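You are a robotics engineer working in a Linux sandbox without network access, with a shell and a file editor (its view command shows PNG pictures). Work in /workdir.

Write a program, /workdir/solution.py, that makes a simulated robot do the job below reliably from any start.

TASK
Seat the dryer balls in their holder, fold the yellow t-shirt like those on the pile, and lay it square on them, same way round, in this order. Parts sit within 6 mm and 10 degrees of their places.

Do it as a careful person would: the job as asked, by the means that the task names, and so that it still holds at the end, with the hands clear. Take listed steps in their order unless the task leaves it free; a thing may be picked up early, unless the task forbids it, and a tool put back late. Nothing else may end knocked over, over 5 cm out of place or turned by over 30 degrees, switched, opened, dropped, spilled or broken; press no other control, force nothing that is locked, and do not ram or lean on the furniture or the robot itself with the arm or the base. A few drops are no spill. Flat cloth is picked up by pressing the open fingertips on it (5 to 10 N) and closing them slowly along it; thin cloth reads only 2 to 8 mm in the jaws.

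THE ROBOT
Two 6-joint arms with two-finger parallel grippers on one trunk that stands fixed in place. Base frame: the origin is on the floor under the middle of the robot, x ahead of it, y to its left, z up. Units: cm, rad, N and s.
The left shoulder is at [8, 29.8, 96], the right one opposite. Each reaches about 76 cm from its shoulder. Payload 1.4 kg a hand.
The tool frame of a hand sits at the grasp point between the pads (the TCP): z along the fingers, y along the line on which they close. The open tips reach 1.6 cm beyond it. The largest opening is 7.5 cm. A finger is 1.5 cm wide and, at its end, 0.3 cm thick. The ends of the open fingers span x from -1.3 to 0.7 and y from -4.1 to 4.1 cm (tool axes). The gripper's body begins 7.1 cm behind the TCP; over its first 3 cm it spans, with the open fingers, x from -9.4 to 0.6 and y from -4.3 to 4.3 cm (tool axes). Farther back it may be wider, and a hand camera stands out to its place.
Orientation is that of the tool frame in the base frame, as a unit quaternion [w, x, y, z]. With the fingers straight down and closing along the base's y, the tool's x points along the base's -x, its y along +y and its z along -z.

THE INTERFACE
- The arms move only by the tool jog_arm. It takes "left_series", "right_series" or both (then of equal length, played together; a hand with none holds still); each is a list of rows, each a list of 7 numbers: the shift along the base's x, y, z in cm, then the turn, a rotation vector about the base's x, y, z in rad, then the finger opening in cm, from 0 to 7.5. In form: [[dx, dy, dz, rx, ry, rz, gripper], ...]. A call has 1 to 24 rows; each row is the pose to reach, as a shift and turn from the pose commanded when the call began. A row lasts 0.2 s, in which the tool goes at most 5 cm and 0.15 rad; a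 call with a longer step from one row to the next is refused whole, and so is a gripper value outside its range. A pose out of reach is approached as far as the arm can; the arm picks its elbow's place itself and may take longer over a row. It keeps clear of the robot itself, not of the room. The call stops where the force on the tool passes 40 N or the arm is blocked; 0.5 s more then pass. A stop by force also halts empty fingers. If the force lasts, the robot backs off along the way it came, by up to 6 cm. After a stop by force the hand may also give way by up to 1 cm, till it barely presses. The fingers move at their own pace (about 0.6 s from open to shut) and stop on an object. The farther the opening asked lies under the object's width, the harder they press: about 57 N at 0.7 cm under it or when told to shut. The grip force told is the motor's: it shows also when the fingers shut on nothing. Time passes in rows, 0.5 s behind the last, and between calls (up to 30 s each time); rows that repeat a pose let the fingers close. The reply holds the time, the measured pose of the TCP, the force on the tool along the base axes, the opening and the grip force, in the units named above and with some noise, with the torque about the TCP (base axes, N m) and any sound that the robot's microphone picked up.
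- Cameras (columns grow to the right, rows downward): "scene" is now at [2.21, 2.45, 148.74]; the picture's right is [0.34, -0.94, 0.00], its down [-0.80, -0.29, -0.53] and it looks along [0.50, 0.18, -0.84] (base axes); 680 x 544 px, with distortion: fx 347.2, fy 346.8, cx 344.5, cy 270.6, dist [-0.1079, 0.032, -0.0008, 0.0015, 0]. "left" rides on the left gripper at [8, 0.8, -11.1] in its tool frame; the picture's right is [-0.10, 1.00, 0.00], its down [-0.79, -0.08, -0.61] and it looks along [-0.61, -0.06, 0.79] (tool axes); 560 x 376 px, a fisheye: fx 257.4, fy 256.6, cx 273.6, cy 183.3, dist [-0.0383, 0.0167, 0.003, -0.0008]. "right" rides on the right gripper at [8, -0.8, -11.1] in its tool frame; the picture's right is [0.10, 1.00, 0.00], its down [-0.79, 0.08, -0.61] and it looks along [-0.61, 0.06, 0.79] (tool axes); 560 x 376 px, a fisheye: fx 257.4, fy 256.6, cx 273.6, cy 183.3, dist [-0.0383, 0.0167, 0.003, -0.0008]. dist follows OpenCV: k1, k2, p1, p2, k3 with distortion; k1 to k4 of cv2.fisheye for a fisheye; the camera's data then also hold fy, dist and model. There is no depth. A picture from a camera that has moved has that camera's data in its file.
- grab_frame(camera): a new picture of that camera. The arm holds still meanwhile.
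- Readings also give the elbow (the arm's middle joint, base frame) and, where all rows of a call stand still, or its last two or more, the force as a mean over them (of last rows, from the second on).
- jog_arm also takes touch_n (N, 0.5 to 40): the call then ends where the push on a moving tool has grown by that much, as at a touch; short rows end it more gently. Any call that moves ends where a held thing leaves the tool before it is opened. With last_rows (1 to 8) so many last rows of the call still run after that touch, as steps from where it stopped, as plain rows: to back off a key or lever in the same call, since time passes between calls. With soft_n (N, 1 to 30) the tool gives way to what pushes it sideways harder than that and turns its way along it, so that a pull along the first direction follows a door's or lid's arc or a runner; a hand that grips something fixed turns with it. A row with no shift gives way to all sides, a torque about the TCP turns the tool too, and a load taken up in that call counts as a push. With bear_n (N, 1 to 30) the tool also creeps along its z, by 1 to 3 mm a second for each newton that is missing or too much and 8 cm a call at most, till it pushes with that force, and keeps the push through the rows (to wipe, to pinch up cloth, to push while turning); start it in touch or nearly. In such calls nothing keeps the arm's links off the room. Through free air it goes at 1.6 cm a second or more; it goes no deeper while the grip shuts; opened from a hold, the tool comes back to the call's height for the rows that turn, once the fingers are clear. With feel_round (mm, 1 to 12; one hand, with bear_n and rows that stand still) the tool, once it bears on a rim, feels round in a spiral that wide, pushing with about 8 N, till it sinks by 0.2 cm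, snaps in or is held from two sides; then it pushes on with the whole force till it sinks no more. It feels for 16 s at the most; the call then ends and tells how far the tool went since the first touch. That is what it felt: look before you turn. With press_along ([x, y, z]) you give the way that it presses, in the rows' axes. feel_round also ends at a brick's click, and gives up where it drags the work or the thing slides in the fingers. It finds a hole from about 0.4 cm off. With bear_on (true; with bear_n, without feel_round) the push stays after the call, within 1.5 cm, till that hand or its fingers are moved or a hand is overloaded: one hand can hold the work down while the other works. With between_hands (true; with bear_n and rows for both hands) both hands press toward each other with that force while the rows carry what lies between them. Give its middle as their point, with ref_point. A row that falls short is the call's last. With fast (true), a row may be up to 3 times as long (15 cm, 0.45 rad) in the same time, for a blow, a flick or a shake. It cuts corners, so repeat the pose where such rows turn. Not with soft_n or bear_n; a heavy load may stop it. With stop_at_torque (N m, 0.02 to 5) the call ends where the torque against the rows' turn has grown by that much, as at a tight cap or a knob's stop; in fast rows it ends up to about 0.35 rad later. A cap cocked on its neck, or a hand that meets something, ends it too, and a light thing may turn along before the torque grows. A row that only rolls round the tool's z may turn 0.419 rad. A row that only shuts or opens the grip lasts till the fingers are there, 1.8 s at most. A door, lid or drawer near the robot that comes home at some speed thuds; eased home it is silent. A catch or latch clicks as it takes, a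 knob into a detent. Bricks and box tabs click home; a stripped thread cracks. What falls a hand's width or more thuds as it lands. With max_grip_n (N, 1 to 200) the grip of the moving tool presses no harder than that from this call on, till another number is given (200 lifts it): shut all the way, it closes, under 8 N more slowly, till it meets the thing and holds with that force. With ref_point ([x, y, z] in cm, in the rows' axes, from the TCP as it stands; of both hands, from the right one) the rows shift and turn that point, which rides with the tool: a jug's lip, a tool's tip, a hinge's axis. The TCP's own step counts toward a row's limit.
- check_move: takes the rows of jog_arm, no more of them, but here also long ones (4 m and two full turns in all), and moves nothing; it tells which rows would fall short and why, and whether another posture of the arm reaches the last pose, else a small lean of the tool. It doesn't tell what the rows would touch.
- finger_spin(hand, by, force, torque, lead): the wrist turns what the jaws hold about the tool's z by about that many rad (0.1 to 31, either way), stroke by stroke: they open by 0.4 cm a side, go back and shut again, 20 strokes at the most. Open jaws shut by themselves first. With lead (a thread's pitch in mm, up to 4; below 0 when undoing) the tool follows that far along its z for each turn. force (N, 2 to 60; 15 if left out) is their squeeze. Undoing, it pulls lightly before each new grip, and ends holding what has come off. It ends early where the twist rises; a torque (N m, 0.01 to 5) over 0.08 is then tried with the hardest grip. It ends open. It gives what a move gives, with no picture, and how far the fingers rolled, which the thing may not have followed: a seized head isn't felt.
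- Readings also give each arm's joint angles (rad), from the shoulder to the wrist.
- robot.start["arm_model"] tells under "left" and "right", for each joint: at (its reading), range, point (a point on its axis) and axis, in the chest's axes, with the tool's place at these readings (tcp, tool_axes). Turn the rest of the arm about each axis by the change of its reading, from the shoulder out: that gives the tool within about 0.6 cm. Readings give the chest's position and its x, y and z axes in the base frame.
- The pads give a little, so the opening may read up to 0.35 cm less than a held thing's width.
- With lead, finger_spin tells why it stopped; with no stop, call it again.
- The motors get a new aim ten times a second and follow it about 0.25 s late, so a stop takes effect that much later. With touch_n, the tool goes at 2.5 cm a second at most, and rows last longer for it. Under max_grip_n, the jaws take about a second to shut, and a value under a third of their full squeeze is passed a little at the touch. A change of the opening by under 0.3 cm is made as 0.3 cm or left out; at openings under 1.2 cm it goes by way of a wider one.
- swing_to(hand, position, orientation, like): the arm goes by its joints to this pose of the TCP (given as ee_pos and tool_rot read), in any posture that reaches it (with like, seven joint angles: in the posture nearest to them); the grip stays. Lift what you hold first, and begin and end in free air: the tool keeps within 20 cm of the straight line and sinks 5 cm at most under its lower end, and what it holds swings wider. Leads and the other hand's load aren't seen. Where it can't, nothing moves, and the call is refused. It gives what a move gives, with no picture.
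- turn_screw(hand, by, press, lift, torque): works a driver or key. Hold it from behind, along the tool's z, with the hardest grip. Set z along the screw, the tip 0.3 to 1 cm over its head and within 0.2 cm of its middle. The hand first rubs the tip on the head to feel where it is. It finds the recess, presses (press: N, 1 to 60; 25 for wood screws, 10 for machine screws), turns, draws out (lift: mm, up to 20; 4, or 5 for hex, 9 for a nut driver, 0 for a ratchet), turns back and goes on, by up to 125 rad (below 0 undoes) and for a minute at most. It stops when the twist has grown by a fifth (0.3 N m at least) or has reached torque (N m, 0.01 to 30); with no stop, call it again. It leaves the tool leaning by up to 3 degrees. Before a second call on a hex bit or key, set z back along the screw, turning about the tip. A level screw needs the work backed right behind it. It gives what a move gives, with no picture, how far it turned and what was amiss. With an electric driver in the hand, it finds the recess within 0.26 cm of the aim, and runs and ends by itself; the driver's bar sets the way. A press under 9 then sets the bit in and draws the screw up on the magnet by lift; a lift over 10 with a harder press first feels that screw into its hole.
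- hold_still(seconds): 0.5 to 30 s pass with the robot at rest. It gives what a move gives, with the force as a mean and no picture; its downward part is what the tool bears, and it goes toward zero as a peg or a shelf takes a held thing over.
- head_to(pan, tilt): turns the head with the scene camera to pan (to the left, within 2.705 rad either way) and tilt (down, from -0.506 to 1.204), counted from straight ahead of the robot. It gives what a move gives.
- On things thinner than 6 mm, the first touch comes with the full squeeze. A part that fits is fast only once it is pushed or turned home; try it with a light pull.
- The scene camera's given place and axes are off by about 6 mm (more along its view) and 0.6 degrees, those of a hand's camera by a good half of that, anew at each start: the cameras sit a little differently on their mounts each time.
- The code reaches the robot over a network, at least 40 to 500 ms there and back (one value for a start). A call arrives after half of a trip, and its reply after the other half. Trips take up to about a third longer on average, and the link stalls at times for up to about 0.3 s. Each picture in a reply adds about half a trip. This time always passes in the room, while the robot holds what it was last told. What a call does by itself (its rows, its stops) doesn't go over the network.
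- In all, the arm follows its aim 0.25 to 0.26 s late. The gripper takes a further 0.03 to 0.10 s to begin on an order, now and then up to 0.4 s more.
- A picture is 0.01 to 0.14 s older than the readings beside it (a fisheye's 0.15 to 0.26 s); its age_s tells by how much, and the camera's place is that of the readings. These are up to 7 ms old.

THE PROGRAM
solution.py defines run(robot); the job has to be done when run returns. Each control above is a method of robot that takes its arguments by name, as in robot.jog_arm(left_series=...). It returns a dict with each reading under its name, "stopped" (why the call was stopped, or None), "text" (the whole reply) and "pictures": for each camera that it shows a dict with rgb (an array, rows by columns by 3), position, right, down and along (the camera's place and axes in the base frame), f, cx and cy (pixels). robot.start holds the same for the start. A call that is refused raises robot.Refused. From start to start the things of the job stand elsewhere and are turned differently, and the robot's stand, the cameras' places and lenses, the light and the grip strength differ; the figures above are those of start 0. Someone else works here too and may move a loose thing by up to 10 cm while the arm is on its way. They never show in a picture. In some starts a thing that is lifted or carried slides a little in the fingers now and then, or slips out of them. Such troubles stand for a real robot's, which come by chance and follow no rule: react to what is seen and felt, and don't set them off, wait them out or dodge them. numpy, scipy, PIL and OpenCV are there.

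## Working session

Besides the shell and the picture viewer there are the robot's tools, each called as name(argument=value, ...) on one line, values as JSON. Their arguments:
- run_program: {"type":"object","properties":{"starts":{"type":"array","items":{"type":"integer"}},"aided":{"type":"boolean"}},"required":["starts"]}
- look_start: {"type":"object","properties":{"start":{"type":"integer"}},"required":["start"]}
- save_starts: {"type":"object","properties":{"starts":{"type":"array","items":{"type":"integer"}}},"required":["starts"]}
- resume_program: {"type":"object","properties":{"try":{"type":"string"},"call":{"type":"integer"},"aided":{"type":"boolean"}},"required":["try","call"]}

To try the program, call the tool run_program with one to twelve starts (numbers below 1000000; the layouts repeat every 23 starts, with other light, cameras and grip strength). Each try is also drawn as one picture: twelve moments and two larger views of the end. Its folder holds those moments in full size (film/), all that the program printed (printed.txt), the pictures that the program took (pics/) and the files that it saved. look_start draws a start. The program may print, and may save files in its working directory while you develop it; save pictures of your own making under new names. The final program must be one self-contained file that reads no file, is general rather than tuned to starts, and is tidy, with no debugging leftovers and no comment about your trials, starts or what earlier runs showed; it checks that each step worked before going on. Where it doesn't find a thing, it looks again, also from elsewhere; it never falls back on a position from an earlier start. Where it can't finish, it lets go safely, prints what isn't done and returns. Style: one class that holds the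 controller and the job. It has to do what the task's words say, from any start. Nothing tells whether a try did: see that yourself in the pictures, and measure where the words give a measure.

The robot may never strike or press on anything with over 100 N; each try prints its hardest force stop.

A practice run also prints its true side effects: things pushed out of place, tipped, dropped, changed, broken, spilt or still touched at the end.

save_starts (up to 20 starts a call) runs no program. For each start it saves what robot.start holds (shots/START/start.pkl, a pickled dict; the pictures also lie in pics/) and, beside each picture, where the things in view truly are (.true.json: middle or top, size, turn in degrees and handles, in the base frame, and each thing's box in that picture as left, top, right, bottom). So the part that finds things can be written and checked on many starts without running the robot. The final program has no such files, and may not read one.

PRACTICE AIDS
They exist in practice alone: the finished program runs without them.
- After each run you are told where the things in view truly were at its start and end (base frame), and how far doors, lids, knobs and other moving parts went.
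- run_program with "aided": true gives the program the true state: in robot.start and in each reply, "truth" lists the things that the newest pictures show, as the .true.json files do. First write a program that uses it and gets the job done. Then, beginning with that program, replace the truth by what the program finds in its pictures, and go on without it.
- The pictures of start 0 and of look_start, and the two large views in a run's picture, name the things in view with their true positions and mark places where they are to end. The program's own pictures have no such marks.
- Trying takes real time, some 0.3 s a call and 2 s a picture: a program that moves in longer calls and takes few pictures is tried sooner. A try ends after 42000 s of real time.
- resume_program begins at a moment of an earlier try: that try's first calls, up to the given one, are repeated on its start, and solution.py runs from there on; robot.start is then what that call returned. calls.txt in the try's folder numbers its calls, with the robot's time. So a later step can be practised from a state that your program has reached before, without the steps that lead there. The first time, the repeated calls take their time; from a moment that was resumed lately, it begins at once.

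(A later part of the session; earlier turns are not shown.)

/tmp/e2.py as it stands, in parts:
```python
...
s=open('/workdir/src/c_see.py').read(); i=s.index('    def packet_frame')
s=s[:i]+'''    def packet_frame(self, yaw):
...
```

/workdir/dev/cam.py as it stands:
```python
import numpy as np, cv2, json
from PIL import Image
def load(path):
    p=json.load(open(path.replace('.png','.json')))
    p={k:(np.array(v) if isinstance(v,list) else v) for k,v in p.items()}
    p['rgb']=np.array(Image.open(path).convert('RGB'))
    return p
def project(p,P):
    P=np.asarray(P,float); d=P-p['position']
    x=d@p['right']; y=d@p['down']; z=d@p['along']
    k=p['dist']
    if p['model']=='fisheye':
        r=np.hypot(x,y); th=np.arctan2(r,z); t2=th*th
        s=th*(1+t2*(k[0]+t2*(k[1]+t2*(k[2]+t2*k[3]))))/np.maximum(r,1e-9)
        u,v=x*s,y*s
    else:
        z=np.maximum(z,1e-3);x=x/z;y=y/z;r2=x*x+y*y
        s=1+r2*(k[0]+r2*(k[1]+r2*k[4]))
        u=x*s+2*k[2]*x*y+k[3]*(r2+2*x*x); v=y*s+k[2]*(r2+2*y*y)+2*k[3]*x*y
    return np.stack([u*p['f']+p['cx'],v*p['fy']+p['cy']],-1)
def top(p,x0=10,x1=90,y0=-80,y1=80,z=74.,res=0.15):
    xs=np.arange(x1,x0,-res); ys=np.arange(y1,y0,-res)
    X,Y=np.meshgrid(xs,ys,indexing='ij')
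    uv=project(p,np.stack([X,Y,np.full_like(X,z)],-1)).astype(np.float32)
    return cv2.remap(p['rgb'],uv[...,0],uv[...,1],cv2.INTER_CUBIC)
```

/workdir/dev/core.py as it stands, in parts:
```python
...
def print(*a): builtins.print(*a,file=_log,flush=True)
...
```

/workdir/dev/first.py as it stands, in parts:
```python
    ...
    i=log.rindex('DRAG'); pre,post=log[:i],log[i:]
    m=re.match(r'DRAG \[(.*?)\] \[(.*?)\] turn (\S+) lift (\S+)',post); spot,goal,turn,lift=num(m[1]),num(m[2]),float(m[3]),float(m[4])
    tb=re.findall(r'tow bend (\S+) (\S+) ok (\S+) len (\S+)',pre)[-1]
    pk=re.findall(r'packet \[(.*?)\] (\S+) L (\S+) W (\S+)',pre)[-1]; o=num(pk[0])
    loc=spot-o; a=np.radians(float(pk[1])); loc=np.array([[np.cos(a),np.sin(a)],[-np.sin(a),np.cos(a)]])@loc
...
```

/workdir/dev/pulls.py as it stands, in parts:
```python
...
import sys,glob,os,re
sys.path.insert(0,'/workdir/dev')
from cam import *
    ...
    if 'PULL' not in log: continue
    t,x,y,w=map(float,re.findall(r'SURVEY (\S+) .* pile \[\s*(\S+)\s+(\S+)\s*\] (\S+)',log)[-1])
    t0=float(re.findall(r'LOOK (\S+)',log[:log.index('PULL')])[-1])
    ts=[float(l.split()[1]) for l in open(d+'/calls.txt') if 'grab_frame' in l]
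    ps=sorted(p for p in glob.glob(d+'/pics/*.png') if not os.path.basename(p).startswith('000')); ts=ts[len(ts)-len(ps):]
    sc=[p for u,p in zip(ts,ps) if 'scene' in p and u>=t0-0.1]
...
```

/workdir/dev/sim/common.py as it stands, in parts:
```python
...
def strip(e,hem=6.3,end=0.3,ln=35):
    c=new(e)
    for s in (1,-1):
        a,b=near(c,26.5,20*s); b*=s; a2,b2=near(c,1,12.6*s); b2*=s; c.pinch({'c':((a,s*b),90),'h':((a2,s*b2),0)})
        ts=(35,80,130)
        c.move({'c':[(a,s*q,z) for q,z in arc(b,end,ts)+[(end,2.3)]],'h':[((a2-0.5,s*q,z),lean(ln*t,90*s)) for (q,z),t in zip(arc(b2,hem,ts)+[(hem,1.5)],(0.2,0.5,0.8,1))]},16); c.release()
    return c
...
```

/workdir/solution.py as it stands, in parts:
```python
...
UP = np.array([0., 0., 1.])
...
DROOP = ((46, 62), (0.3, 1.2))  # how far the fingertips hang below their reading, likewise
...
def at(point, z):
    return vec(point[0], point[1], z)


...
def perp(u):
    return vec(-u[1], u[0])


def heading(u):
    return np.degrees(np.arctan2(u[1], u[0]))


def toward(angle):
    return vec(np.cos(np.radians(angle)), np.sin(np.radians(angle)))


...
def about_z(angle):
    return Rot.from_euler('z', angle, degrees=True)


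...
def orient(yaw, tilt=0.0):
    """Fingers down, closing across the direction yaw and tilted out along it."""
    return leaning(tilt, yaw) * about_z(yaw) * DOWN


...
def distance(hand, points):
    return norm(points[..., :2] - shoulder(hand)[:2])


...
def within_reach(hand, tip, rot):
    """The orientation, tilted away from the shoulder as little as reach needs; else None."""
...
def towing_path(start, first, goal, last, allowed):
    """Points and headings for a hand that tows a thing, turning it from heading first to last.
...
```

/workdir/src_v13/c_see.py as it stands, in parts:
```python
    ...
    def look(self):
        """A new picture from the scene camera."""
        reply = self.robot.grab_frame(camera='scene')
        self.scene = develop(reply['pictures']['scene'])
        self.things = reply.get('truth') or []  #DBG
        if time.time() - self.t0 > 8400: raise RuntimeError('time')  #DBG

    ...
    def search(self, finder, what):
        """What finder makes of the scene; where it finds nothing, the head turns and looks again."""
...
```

```bash
cd /workdir; cat runs/051_start529/log.txt | cut -c1-220; S=320 C=6 D=32 P='[-1]' Z=79.5 python3 dev/ends.py 051; python3 - <<'E'
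import sys,glob,re,os
import numpy as np
U=np.array([[1,1],[1,-1]])/2**.5
for r in ('051',):
  for d in sorted(glob.glob(f'/workdir/runs/{r}*')):
    log=open(d+'/log.txt').read(); out=[]
    for l in log.splitlines():
        if l.startswith('WATCH'):
            m=re.match(r'WATCH \[(.*?)\] (\S+) (\S+) (\S+)',l); s=U@np.array(m[1].split(),float); out.append('%4.1f %4.1f %3.0f'%(*s,float(m[2])))
        if l.startswith('PULL'): out.append(l.split()[1][0].upper())
        if l.startswith('RESULT'): out.append(l)
    print(d[-3:],'L%-2d'%(int(d[-3:])%23),' | '.join(out))
E
```

```text
SURVEY 6.8 17 edge 31.4 holder [43.6 39. ] 95.3 0.96 pile [ 58.9 -22.1] -23.25 1.0
BALL [56.  23.5 76.4] of 3 cups [0, 1, 2] [0.96, 0.91, 0.87] 0.61
  ball seen [ 0.  -0.3  0. ] 0.83 fine [-0.2 -0.3  0.6]
  at ball left [56.1 23.2 76.3] want [55.9 23.2 76.1] yaw -15.0 tilt 9.0 [2.2, 0.5, -0.4]
  holding 4.82 46.3
  holder seen [0.3 0.3] -0.8 0.68
  down [43.1 45.3 76.4] want [43.2 45.4 76.4] tilt 0.0 [-0.3, -0.3, 0.6] 4.82
SURVEY 25.2 65 edge 31.4 holder [43.6 39. ] 94.63 0.84 pile [ 58.9 -22. ] -23.25 1.0
BALL [39.6 -7.6 76.3] of 2 cups [0, 1] [0.95, 0.88] 0.6
  ball seen [ 0.3 -0.9  0. ] 0.77 fine [-0.1 -0.5  0.8]
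  at ball left [39.5 -8.5 76.4] want [39.5 -8.5 76.3] yaw 0.0 tilt 9.0 [-1.8, 1.4, 0.3]
  holding 4.88 50.5
  holder seen [0.6 0.1] -0.4 0.8
  down [43.9 38.7 76.6] want [44.  38.5 76.4] tilt 0.0 [1.5, -0.1, 4.6] 4.88
SURVEY 45.2 120 edge 31.4 holder [43.6 39.2] 94.86 0.74 pile [ 58.9 -22.1] -22.5 1.0
BALL [56.6 31.9 76.3] of 1 cups [0] [0.94] 0.6
  ball seen [2.4 1.2 0. ] 0.89 fine [2.3 1.1 0.6]
  at ball left [58.9 32.2 76. ] want [58.8 32.4 76.1] yaw 0.0 tilt 9.0 [-3.9, -0.1, 0.5]
  holding 3.99 0.0
SURVEY 57.0 151 edge 31.4 holder [43.5 39.1] 94.82 0.75 pile [ 58.9 -22.1] -23.25 1.0
BALL [62.4 35.  76.4] of 1 cups [0] [0.95] 0.61
FAILED a ball or its place is out of reach
529 L0  
530 L1   3.7  1.6   5 |  0.4  1.7   1 | -0.6  1.5   1 | L | -0.6  0.7   2 | RESULT [ 0.1 -0.9] 1.85 20.66 21.77
531 L2   0.6  3.7 -19 | -0.0  4.7 -14 | -0.6  5.7  -9 | -0.4  7.5   5 | L | -0.4  3.3   0 | L | -0.1  0.2  -4 | RESULT [ 0.1 -0.2] -3.74 20.5 18.14
533 L4   1.8  2.2   7 |  0.5  1.6  -1 |  0.3  1.7   0 | L |  0.6  0.3  -2 | RESULT [0.6 0.2] -2.26 20.27 22.76
536 L7   0.4  2.1  -6 |  0.1  2.2  -3 | -0.1  2.1  -3 | L | -0.4  0.4  -2 | RESULT [-0.  -0.5] -1.86 20.84 19.46
541 L12  0.8  1.7   2 |  0.3  1.4  -0 |  0.2  1.3   0 | L | -0.1  0.5   2 | RESULT [ 0.3 -0.4] 1.88 19.66 18.55
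544 L15  2.5  0.8  -5 |  0.2  0.9  -2 |  0.1  1.1   0 | L | -0.1  0.4   3 | RESULT [ 0.2 -0.4] 3.31 19.28 19.88
545 L16  5.2 -0.1  -2 |  1.1  0.3  -2 |  0.4  0.1  -2 |  0.1  0.3   0 | RESULT [ 0.3 -0.1] 0.11 19.56 19.02
547 L18  3.2 -0.1   3 |  0.5 -0.4   4 |  0.4 -0.4   5 | RESULT [-0.   0.5] 4.52 19.07 19.68
548 L19  1.6  2.3  -4 |  0.5  2.3  -3 |  0.4  2.5  -2 | L |  0.2  0.2   1 | RESULT [ 0.3 -0. ] 1.01 19.86 20.17
550 L21  1.4  3.0 -16 |  0.2  3.7  -7 | -0.2  4.3  -2 | -0.1  4.1  -2 | L | -0.6  0.6   1 | RESULT [ 0.  -0.9] 1.19 19.84 19.39
566 L14  2.0  2.0  -2 |  0.2  1.6  -2 | -0.0  1.6  -2 | L | -1.0 -0.7  -2 | RESULT [-1.2 -0.2] -1.7 19.69 17.17
```

View /tmp/a.png

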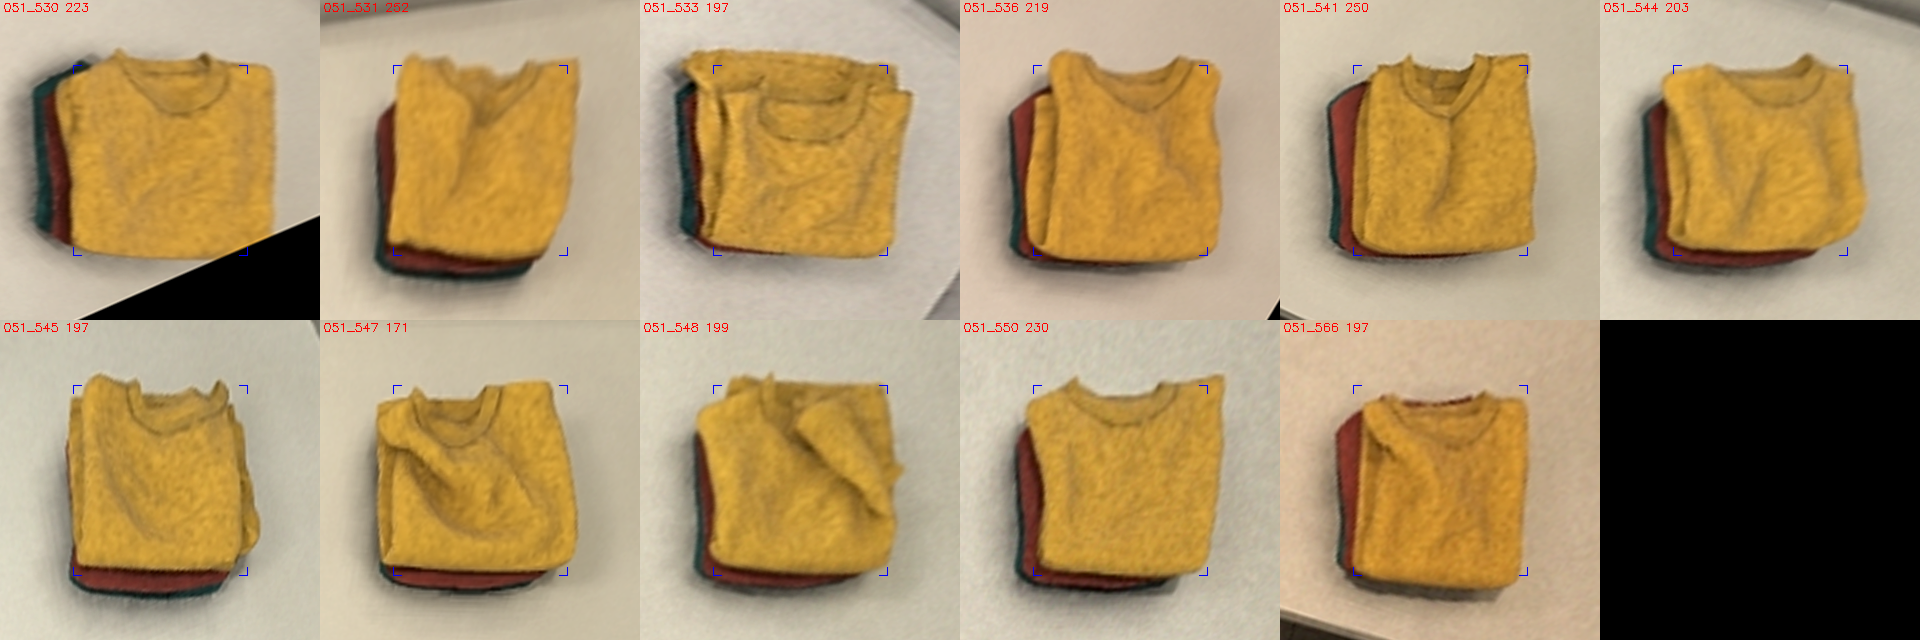

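```bash
cd /workdir; ls -ld --time-style=full-iso runs/051_start5* | awk '{print $7,$9}'; grep -h LOOK runs/051_start5*/log.txt | awk '{print $3}' | sort -n | tail -1; for d in runs/051_start5*; do echo -n "$(grep LOOK $d/log.txt | tail -1 | awk '{print $2,$3}'); "; done; python3 dev/tow.py 051_start548 051_start533 051_start547 051_start531 051_start550; cp /tmp/a.png /tmp/b.png; mv runs/051_start529 runs/x051_start529; S=300 C=4 python3 dev/packs.py 051; mv runs/x051_start529 runs/051_start529
```

```text
14:42:33.526167096 runs/051_start529
16:04:32.918402274 runs/051_start530
16:09:43.678417130 runs/051_start531
15:59:51.630388826 runs/051_start533
16:02:31.490396469 runs/051_start536
16:19:01.930443818 runs/051_start541
15:56:51.770380228 runs/051_start544
15:55:01.134374939 runs/051_start545
15:44:41.206345302 runs/051_start547
16:00:32.754390792 runs/051_start548
16:09:09.614415502 runs/051_start550
15:59:44.102388467 runs/051_start566
5881
; 419.9 5019; 416.9 5350; 358.4 4771; 403.8 4898; 427.2 5881; 349.2 4584; 336.1 4480; 295.9 3805; 343.4 4782; 436.1 5322; 341.9 4730; 
```

View /tmp/b.png

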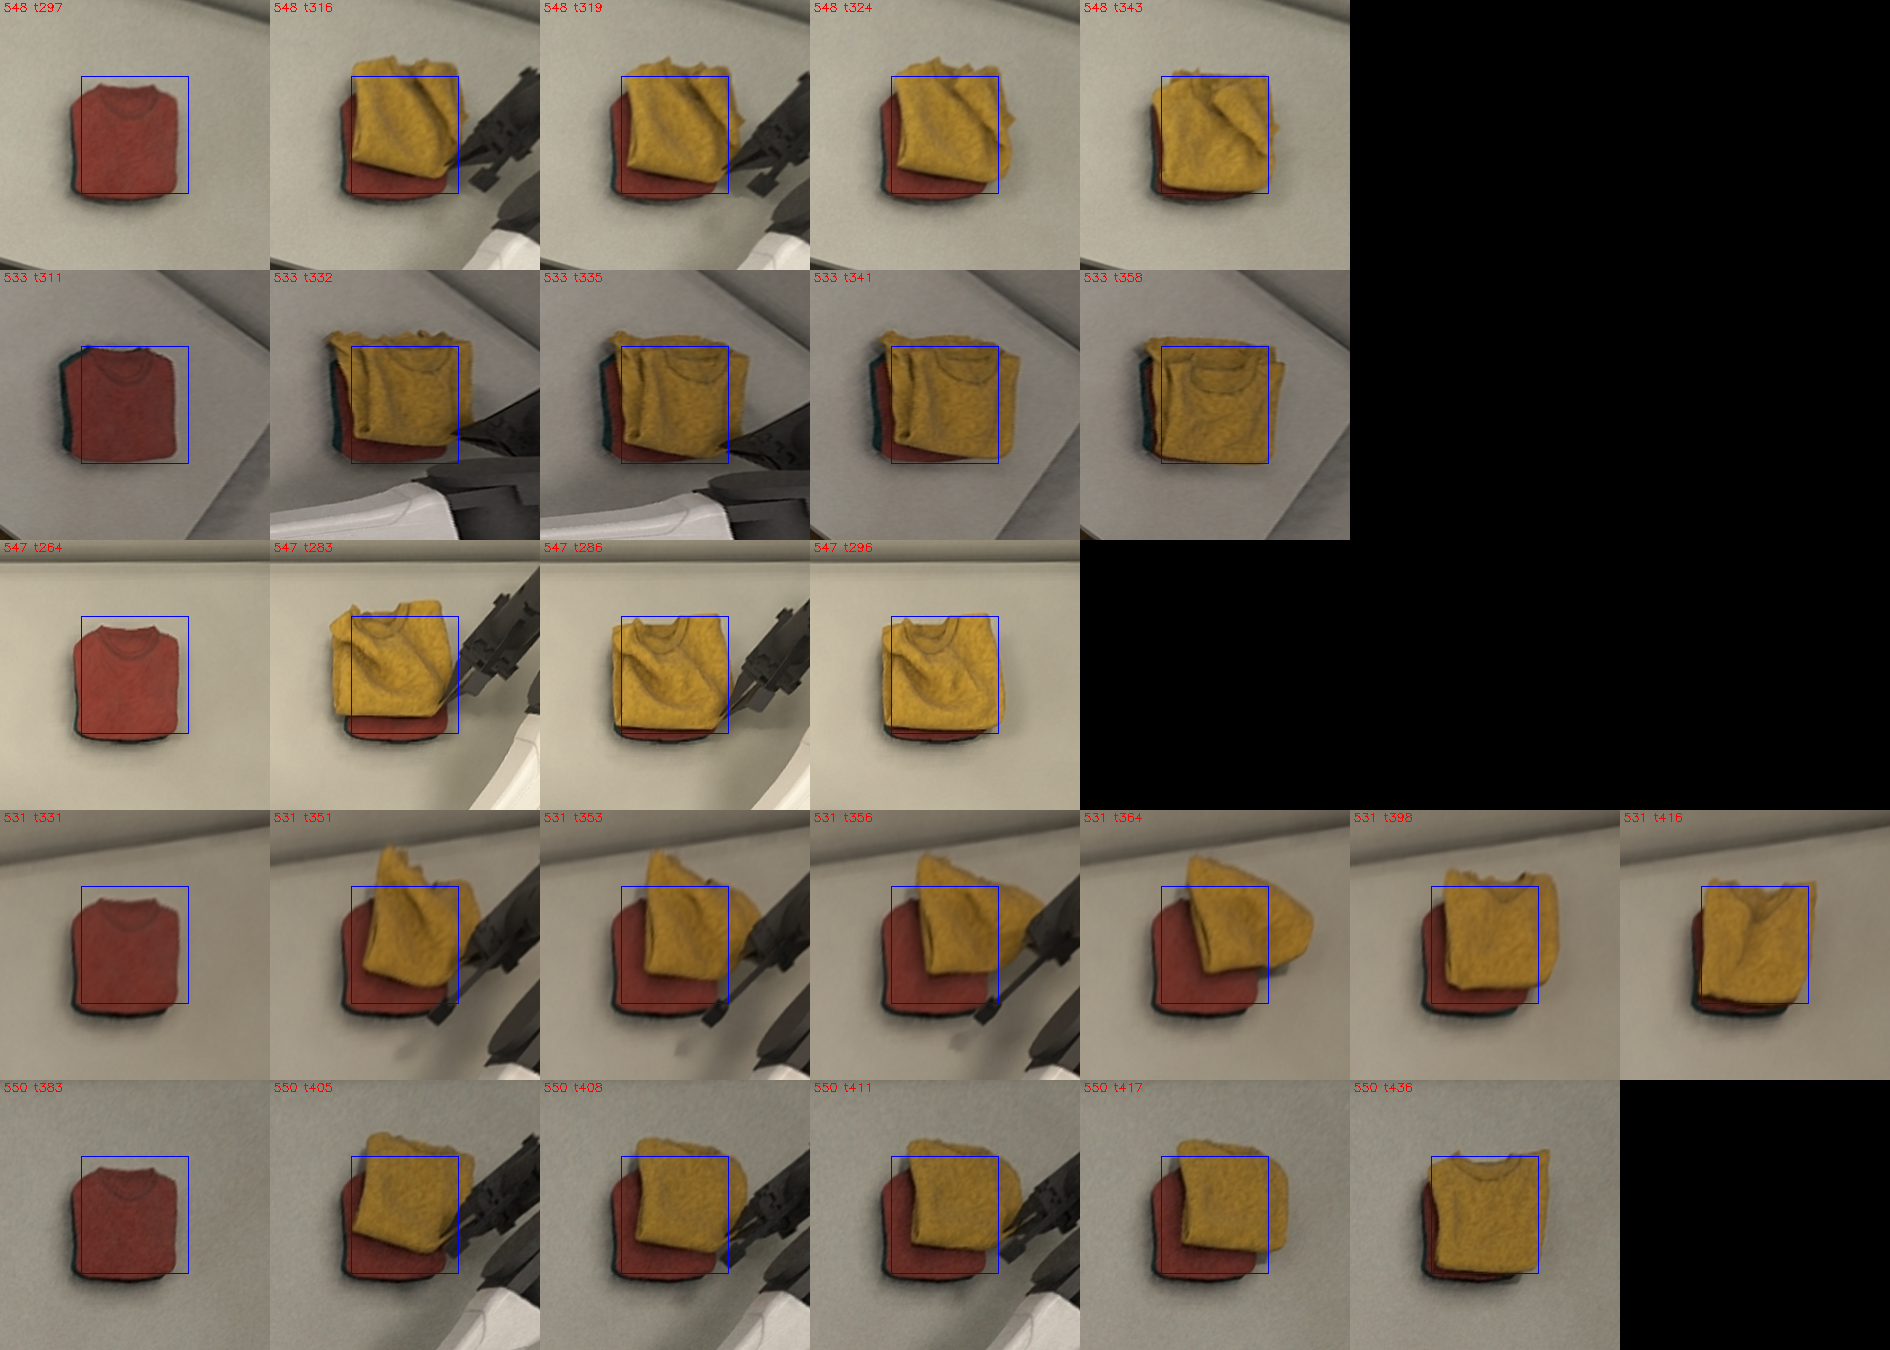

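View /tmp/a.png

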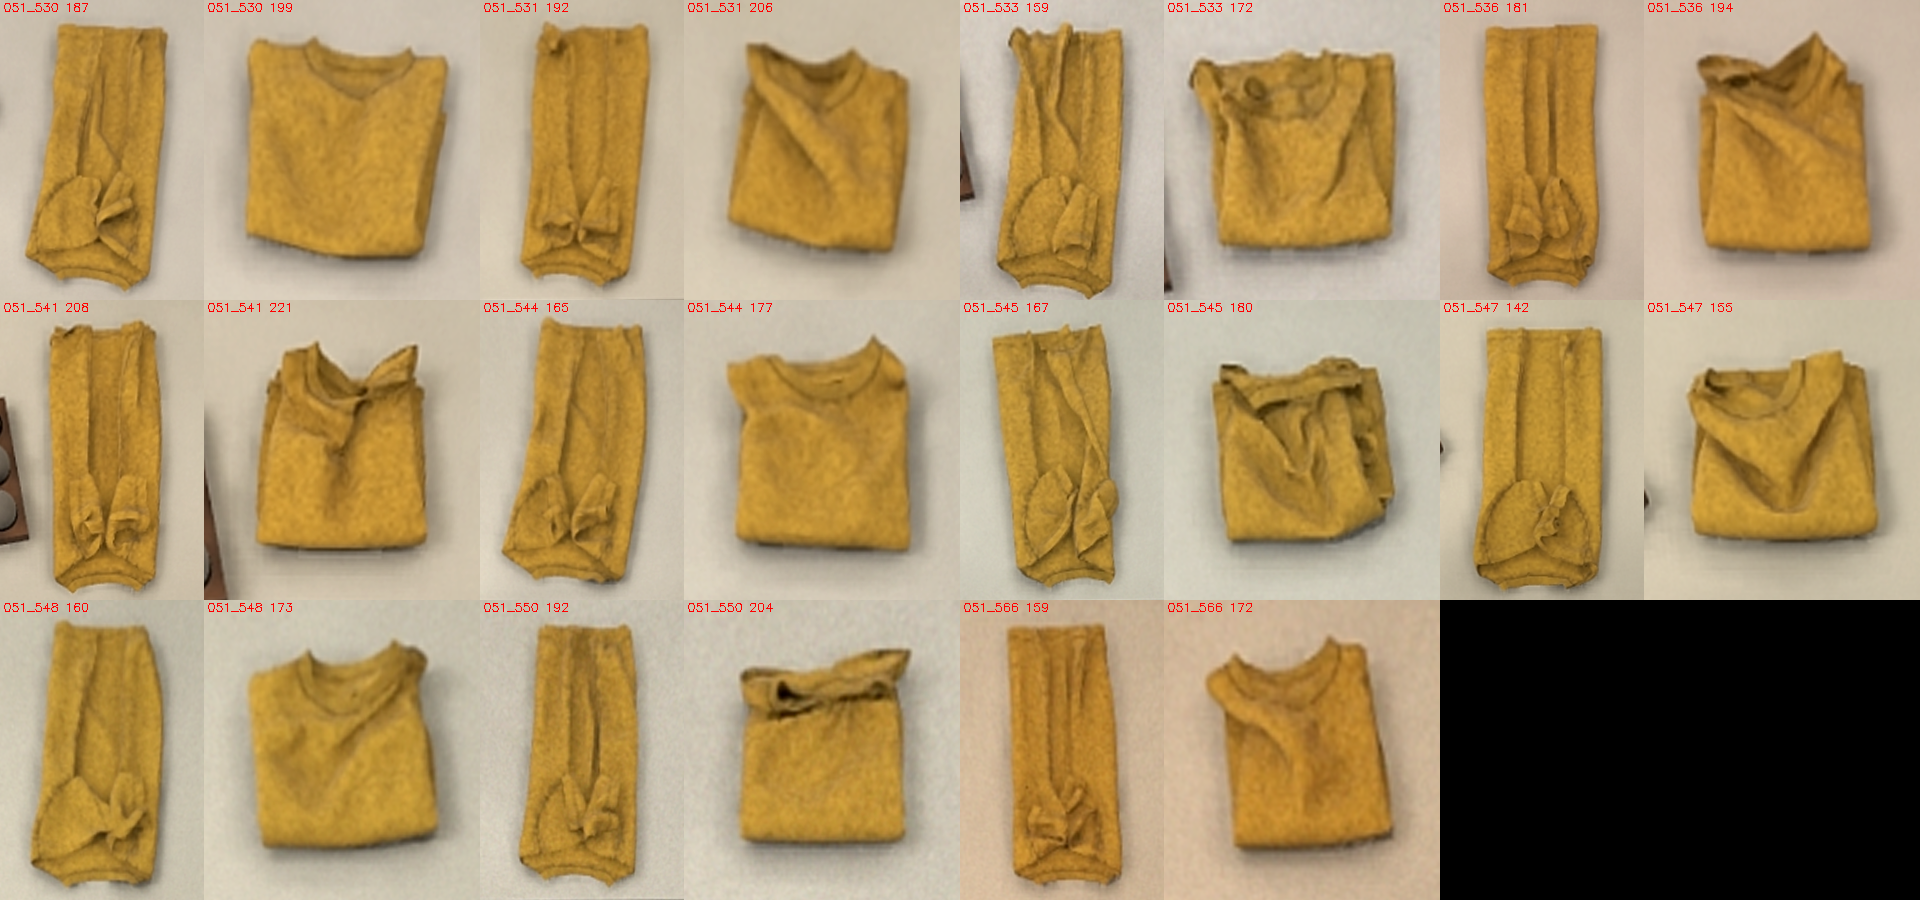

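```bash
cd /workdir; cat > dev/cone.py <<'E'
"""cone.py RUN...: first landing pictures, sorted by the tow's reach"""
import sys,glob,os,re
sys.path.insert(0,'/workdir/dev')
from cam import *
S=int(os.environ.get('S',190)); D=34; ims=[]
for d in [d for r in sys.argv[1:] for d in sorted(glob.glob(f'/workdir/runs/{r}*'))]:
    log=open(d+'/log.txt').read()
    if 'DRAG' not in log: continue
    t,x,y,w=map(float,re.findall(r'SURVEY (\S+) .* pile \[\s*(\S+)\s+(\S+)\s*\] (\S+)',log)[-1])
    post=log[log.rindex('DRAG'):]; r=float(re.findall(r'tow bend.* r (\S+)',log)[-1]); st=re.search(r'stance \[\((.*?)\)',post)[1].replace(' ','')
    t0=float(re.findall(r'LOOK (\S+)',post)[0])
    ts=[float(l.split()[1]) for l in open(d+'/calls.txt') if 'grab_frame' in l]
    ps=sorted(p for p in glob.glob(d+'/pics/*.png') if not os.path.basename(p).startswith('000')); ts=ts[len(ts)-len(ps):]
    p=[p for u,p in zip(ts,ps) if 'scene' in p and u>=t0-0.1][0]
    P=load(p); g=np.linspace(D/2,-D/2,S); A,B=np.meshgrid(g,g,indexing='ij'); c,s=np.cos(np.radians(w)),np.sin(np.radians(w))
    uv=project(P,np.stack([x+A*c-B*s,y+A*s+B*c,A*0+79.3],-1)).astype(np.float32)
    im=cv2.remap(P['rgb'],uv[...,0],uv[...,1],cv2.INTER_CUBIC)
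    n=int(d.split('start')[1]); cv2.putText(im,'%d L%d r%.0f %s'%(n,n%23,r,st),(3,11),0,0.4,(255,0,0),1); ims.append((r,n,im))
ims=[i[2] for i in sorted(ims,key=lambda i:i[:2])]
C=10; ims+=[ims[0]*0]*(-len(ims)%C)
Image.fromarray(np.vstack([np.hstack(ims[k:k+C]) for k in range(0,len(ims),C)])).save('/tmp/a.png')
E
python3 dev/cone.py 047 048 049 050 051
```

```text
(no output)
```

View /tmp/a.png

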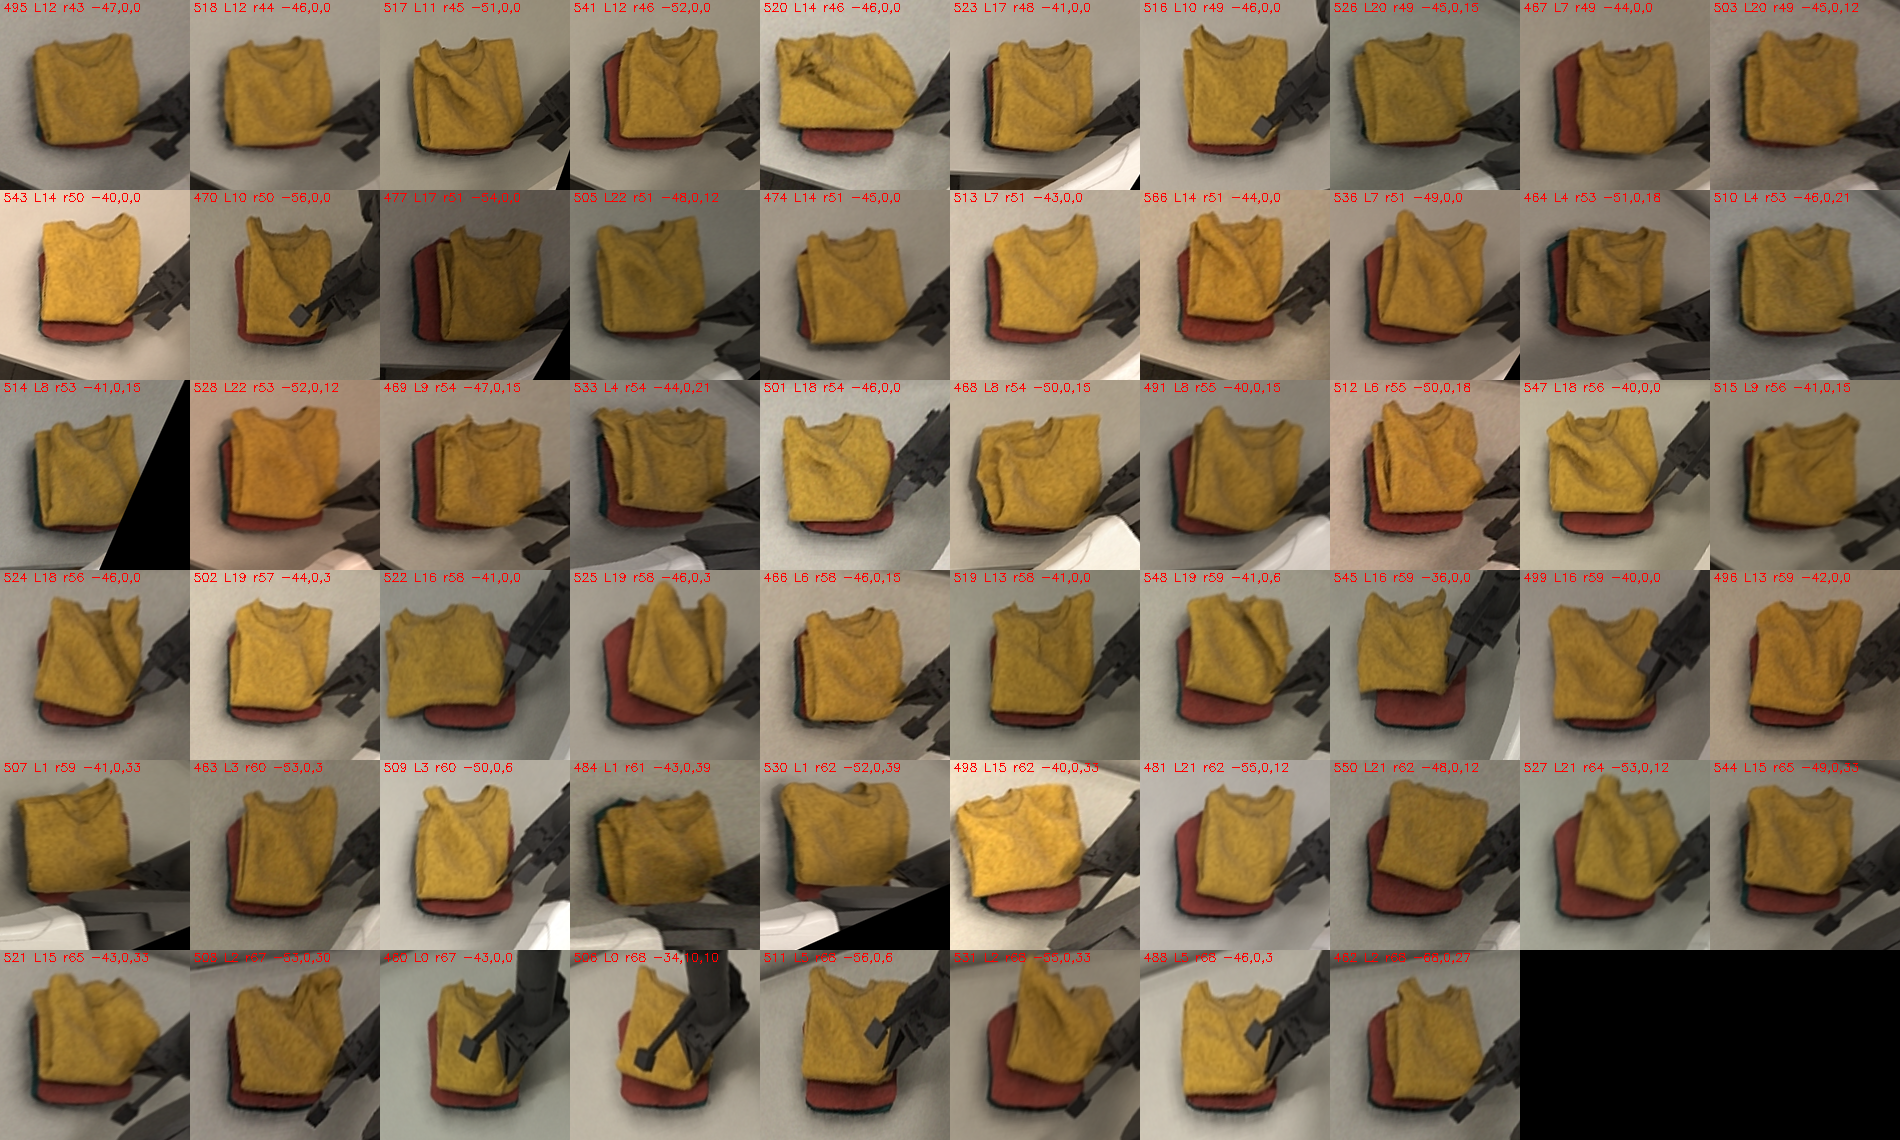

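```bash
cd /workdir; ls runs/051_start548/film | head -20; python3 - <<'E'
import glob,re,os
for r in ('046','047','048','049','050','051'):
  for d in sorted(glob.glob(f'/workdir/runs/{r}*')):
    log=open(d+'/log.txt').read()
    if 'DRAG' not in log: continue
    post=log[log.rindex('DRAG'):]
    t0=float(re.findall(r'closed right (\S+)',post)[0]); t1=float(re.findall(r'drawn \S+ (\S+)',post)[0])
    T=float(open(d+'/calls.txt').read().strip().splitlines()[-1].split()[1]); rr=float(re.findall(r'tow bend.* r (\S+)',log)[-1])
    fs=sorted(os.listdir(d+'/film'))
    for f in fs:
        m=re.search(r'(\d+(?:\.\d+)?)s',f)
        if m and t0<float(m[1])<t1: print(os.path.basename(d),f,'%.2f'%((float(m[1])-t0)/(t1-t0)),rr)
E
```

```text
00_0s.png
01_26s.png
02_55s.png
03_82s.png
04_123s.png
05_163s.png
06_200s.png
07_250s.png
08_297s.png
09_316s.png
10_325s.png
11_344s.png
046_start438 10_342s.png 0.99 58.68
046_start439 09_371s.png 0.99 74.05
046_start442 09_327s.png 0.93 68.95
046_start449 10_294s.png 0.76 47.23
047_start460 09_339s.png 0.97 67.18
047_start463 10_337s.png 0.96 59.7
047_start477 10_327s.png 0.96 50.57
048_start495 09_312s.png 0.97 42.73
048_start496 09_298s.png 0.95 59.18
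048_start502 09_296s.png 0.95 57.26
048_start503 09_313s.png 0.55 49.4
049_start509 10_340s.png 0.98 60.01
049_start510 10_317s.png 0.98 52.68
049_start512 09_314s.png 0.56 55.32
050_start519 10_304s.png 0.97 58.23
050_start543 10_315s.png 0.95 49.57
051_start548 09_316s.png 0.99 58.6
```

```bash
cd /workdir; python3 - <<'E'
from PIL import Image
import numpy as np
ims=[Image.open(p).convert('RGB') for p in ('runs/048_start503/film/09_313s.png','runs/049_start512/film/09_314s.png','runs/046_start449/film/10_294s.png','runs/051_start548/film/09_316s.png')]
print(ims[0].size)
w,h=ims[0].size
Image.fromarray(np.vstack([np.hstack([np.array(i) for i in ims[:2]]),np.hstack([np.array(i) for i in ims[2:]])])).save('/tmp/a.png')
E
cat > /tmp/roll.py <<'E'
import sys,glob,re,os
sys.path.insert(0,'/workdir')
os.chdir('/tmp')
from solution import *
num=lambda s:np.array(s.split(),float)
bad={524,525,548,527,521,508,506,531,439}
out=[]
for d in [d for r in ('047','048','049','050','051') for d in sorted(glob.glob(f'/workdir/runs/{r}*'))]:
    log=open(d+'/log.txt').read()
    if 'DRAG' not in log: continue
    i=log.rindex('DRAG'); pre,post=log[:i],log[i:]; n=int(d.split('start')[1])
    m=re.match(r'DRAG \[(.*?)\] \[(.*?)\] turn (\S+)',post); spot,goal,turn=num(m[1]),num(m[2]),float(m[3])
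    pk=re.findall(r'packet \[(.*?)\] (\S+) L (\S+) W (\S+)',pre)[-1]; o=num(pk[0]); edge=float(re.findall(r'edge (\S+) holder',pre)[-1])
    first=heading(spot-o); back=-toward(first+turn)
    import solution; solution.note=lambda *a:None
    pts,hd,gone=towing_path(spot,first,goal+6.3*back,first+turn,lambda p:(distance('right',p)<68.5)&(p[:,0]<edge+45))
    H=np.minimum(np.interp(gone,(0,6,14),(4.5,9,15)),np.interp(gone[-1]-gone,(22,32),(14.5,13)))
    r0=orient(first+90); rolls=[];pit=[]
    for p,h,z in zip(pts,hd,H):
        R=about_z(h-first)*r0; R2=within_reach('right',at(p,74+z+np.interp(distance('right',p),*DROOP)),R)
        zz=R2.apply(UP) if R2 is not None else np.full(3,np.nan)
        rolls.append(np.degrees(np.arcsin(zz[:2]@perp(toward(h))))); pit.append(np.degrees(np.arcsin(zz[:2]@toward(h))))
    out.append((max(rolls),n,'%d L%-2d %s roll %2.0f pitch %3.0f..%2.0f left %3.0f right %3.0f  hd %s  W %s L %s'%(n,n%23,'BAD' if n in bad else '   ',max(rolls),min(pit),max(pit),hd.max()-first,hd.max()-first-turn,np.round(hd[[1,3,5,7,9,10]]),pk[3],pk[2])))
for o in sorted(out)[20:]: print(o[2])
E
python3 /tmp/roll.py
```

```text
(640, 400)
514 L8      roll 21 pitch  -0.. 8 left  49 right  58  hd [-103.  -82.  -84.  -96. -121. -135.]  W 17.24 L 19.4
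533 L4      roll 21 pitch  -0..10 left  51 right  19  hd [-111.  -86.  -82.  -84.  -91.  -96.]  W 20.1 L 19.03
528 L22     roll 23 pitch  -2.. 7 left  65 right  40  hd [-116.  -81.  -77.  -84. -101. -113.]  W 17.42 L 18.88
468 L8      roll 23 pitch   0..11 left  60 right  57  hd [-110.  -82.  -82.  -93. -118. -133.]  W 17.8 L 19.29
501 L18     roll 23 pitch  -3.. 8 left  69 right  68  hd [-112.  -73.  -67.  -81. -113. -130.]  W 17.83 L 17.41
469 L9      roll 24 pitch  -4.. 6 left  66 right  36  hd [-114.  -78.  -71.  -77.  -93. -103.]  W 17.33 L 18.73
491 L8      roll 25 pitch  -0..10 left  49 right  59  hd [-102.  -82.  -83.  -95. -121. -136.]  W 18.5 L 20.24
512 L6      roll 26 pitch  -2..10 left  70 right  52  hd [-113.  -74.  -70.  -79. -102. -117.]  W 17.58 L 19.58
547 L18     roll 26 pitch  -2.. 9 left  66 right  70  hd [-104.  -67.  -65.  -78. -111. -129.]  W 18.25 L 18.28
484 L1      roll 28 pitch   0..24 left  46 right   9  hd [-112.  -93.  -88.  -88.  -90.  -92.]  W 18.47 L 20.79
515 L9      roll 28 pitch  -3.. 9 left  63 right  43  hd [-110.  -75.  -67.  -75.  -94. -106.]  W 18.29 L 20.16
524 L18 BAD roll 29 pitch  -3..10 left  70 right  77  hd [-109.  -70.  -68.  -83. -119. -139.]  W 18.7 L 21.03
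507 L1      roll 29 pitch   0..19 left  48 right  19  hd [-108.  -87.  -83.  -86.  -93.  -98.]  W 17.9 L 19.38
502 L19     roll 30 pitch  -4..10 left  73 right  61  hd [-109.  -68.  -61.  -73. -101. -118.]  W 16.79 L 19.28
530 L1      roll 30 pitch   0..22 left  60 right  15  hd [-117.  -88.  -83.  -84.  -89.  -94.]  W 19.84 L 20.82
499 L16     roll 31 pitch  -5..14 left  61 right  94  hd [ -98.  -70.  -71.  -88. -135. -159.]  W 19.05 L 20.2
545 L16     roll 31 pitch  -5..13 left  59 right  89  hd [ -96.  -68.  -69.  -86. -129. -151.]  W 17.02 L 18.11
522 L16     roll 31 pitch  -4..13 left  62 right  87  hd [-101.  -70.  -71.  -88. -130. -152.]  W 19.34 L 18.95
519 L13     roll 31 pitch  -4..12 left  70 right  76  hd [-103.  -64.  -62.  -77. -113. -132.]  W 18.18 L 19.47
466 L6      roll 32 pitch  -3..12 left  70 right  61  hd [-108.  -69.  -67.  -78. -106. -123.]  W 17.12 L 18.39
525 L19 BAD roll 32 pitch  -5.. 9 left  71 right  63  hd [-110.  -70.  -66.  -78. -107. -124.]  W 17.75 L 20.91
548 L19 BAD roll 32 pitch  -5..13 left  75 right  65  hd [-105.  -63.  -57.  -69.  -99. -117.]  W 17.85 L 19.42
496 L13     roll 34 pitch  -5..14 left  72 right  82  hd [-103.  -63.  -61.  -76. -115. -137.]  W 18.75 L 20.49
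509 L3      roll 35 pitch  -5..15 left  73 right  77  hd [-108.  -69.  -68.  -82. -118. -140.]  W 15.78 L 18.11
463 L3      roll 35 pitch  -5..13 left  74 right  79  hd [-108.  -71.  -70.  -84. -121. -143.]  W 16.13 L 18.87
481 L21     roll 37 pitch  -8..17 left  82 right  82  hd [-110.  -66.  -64.  -78. -117. -141.]  W 16.13 L 19.06
550 L21     roll 38 pitch  -8..17 left  75 right  80  hd [-106.  -66.  -64.  -78. -117. -139.]  W 17.4 L 18.72
498 L15     roll 38 pitch  -1..18 left  68 right  47  hd [-103.  -66.  -63.  -72.  -92. -105.]  W 21.26 L 19.19
527 L21 BAD roll 42 pitch  -8..20 left  82 right  82  hd [-109.  -64.  -62.  -76. -116. -139.]  W 16.92 L 19.53
521 L15 BAD roll 44 pitch  -2..22 left  76 right  64  hd [-102.  -61.  -58.  -70.  -99. -117.]  W 17.33 L 18.79
544 L15     roll 44 pitch  -2..21 left  81 right  66  hd [-107.  -62.  -59.  -70. -100. -119.]  W 17.59 L 20.45
460 L0      roll 47 pitch -15..23 left  87 right 118  hd [-100.  -50.  -46.  -74. -132. -159.]  W 16.92 L 18.59
508 L2  BAD roll 47 pitch  -2..26 left  87 right  87  hd [-110.  -61.  -57.  -68. -100. -121.]  W 18.39 L 19.09
511 L5      roll 47 pitch -16..28 left  93 right 107  hd [-112.  -60.  -53.  -62. -112. -144.]  W 16.96 L 20.25
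506 L0  BAD roll 47 pitch -18..22 left  77 right 118  hd [ -94.  -51.  -49.  -79. -135. -161.]  W 16.94 L 19.59
488 L5      roll 48 pitch -16..29 left  86 right 112  hd [-104.  -56.  -50.  -61. -115. -146.]  W 18.24 L 20.59
531 L2  BAD roll 49 pitch  -3..26 left  89 right  88  hd [-111.  -60.  -56.  -68. -100. -122.]  W 16.87 L 19.29
462 L2      roll 50 pitch -10..27 left 100 right  91  hd [-120.  -63.  -58.  -66. -103. -133.]  W 16.81 L 19.41
```

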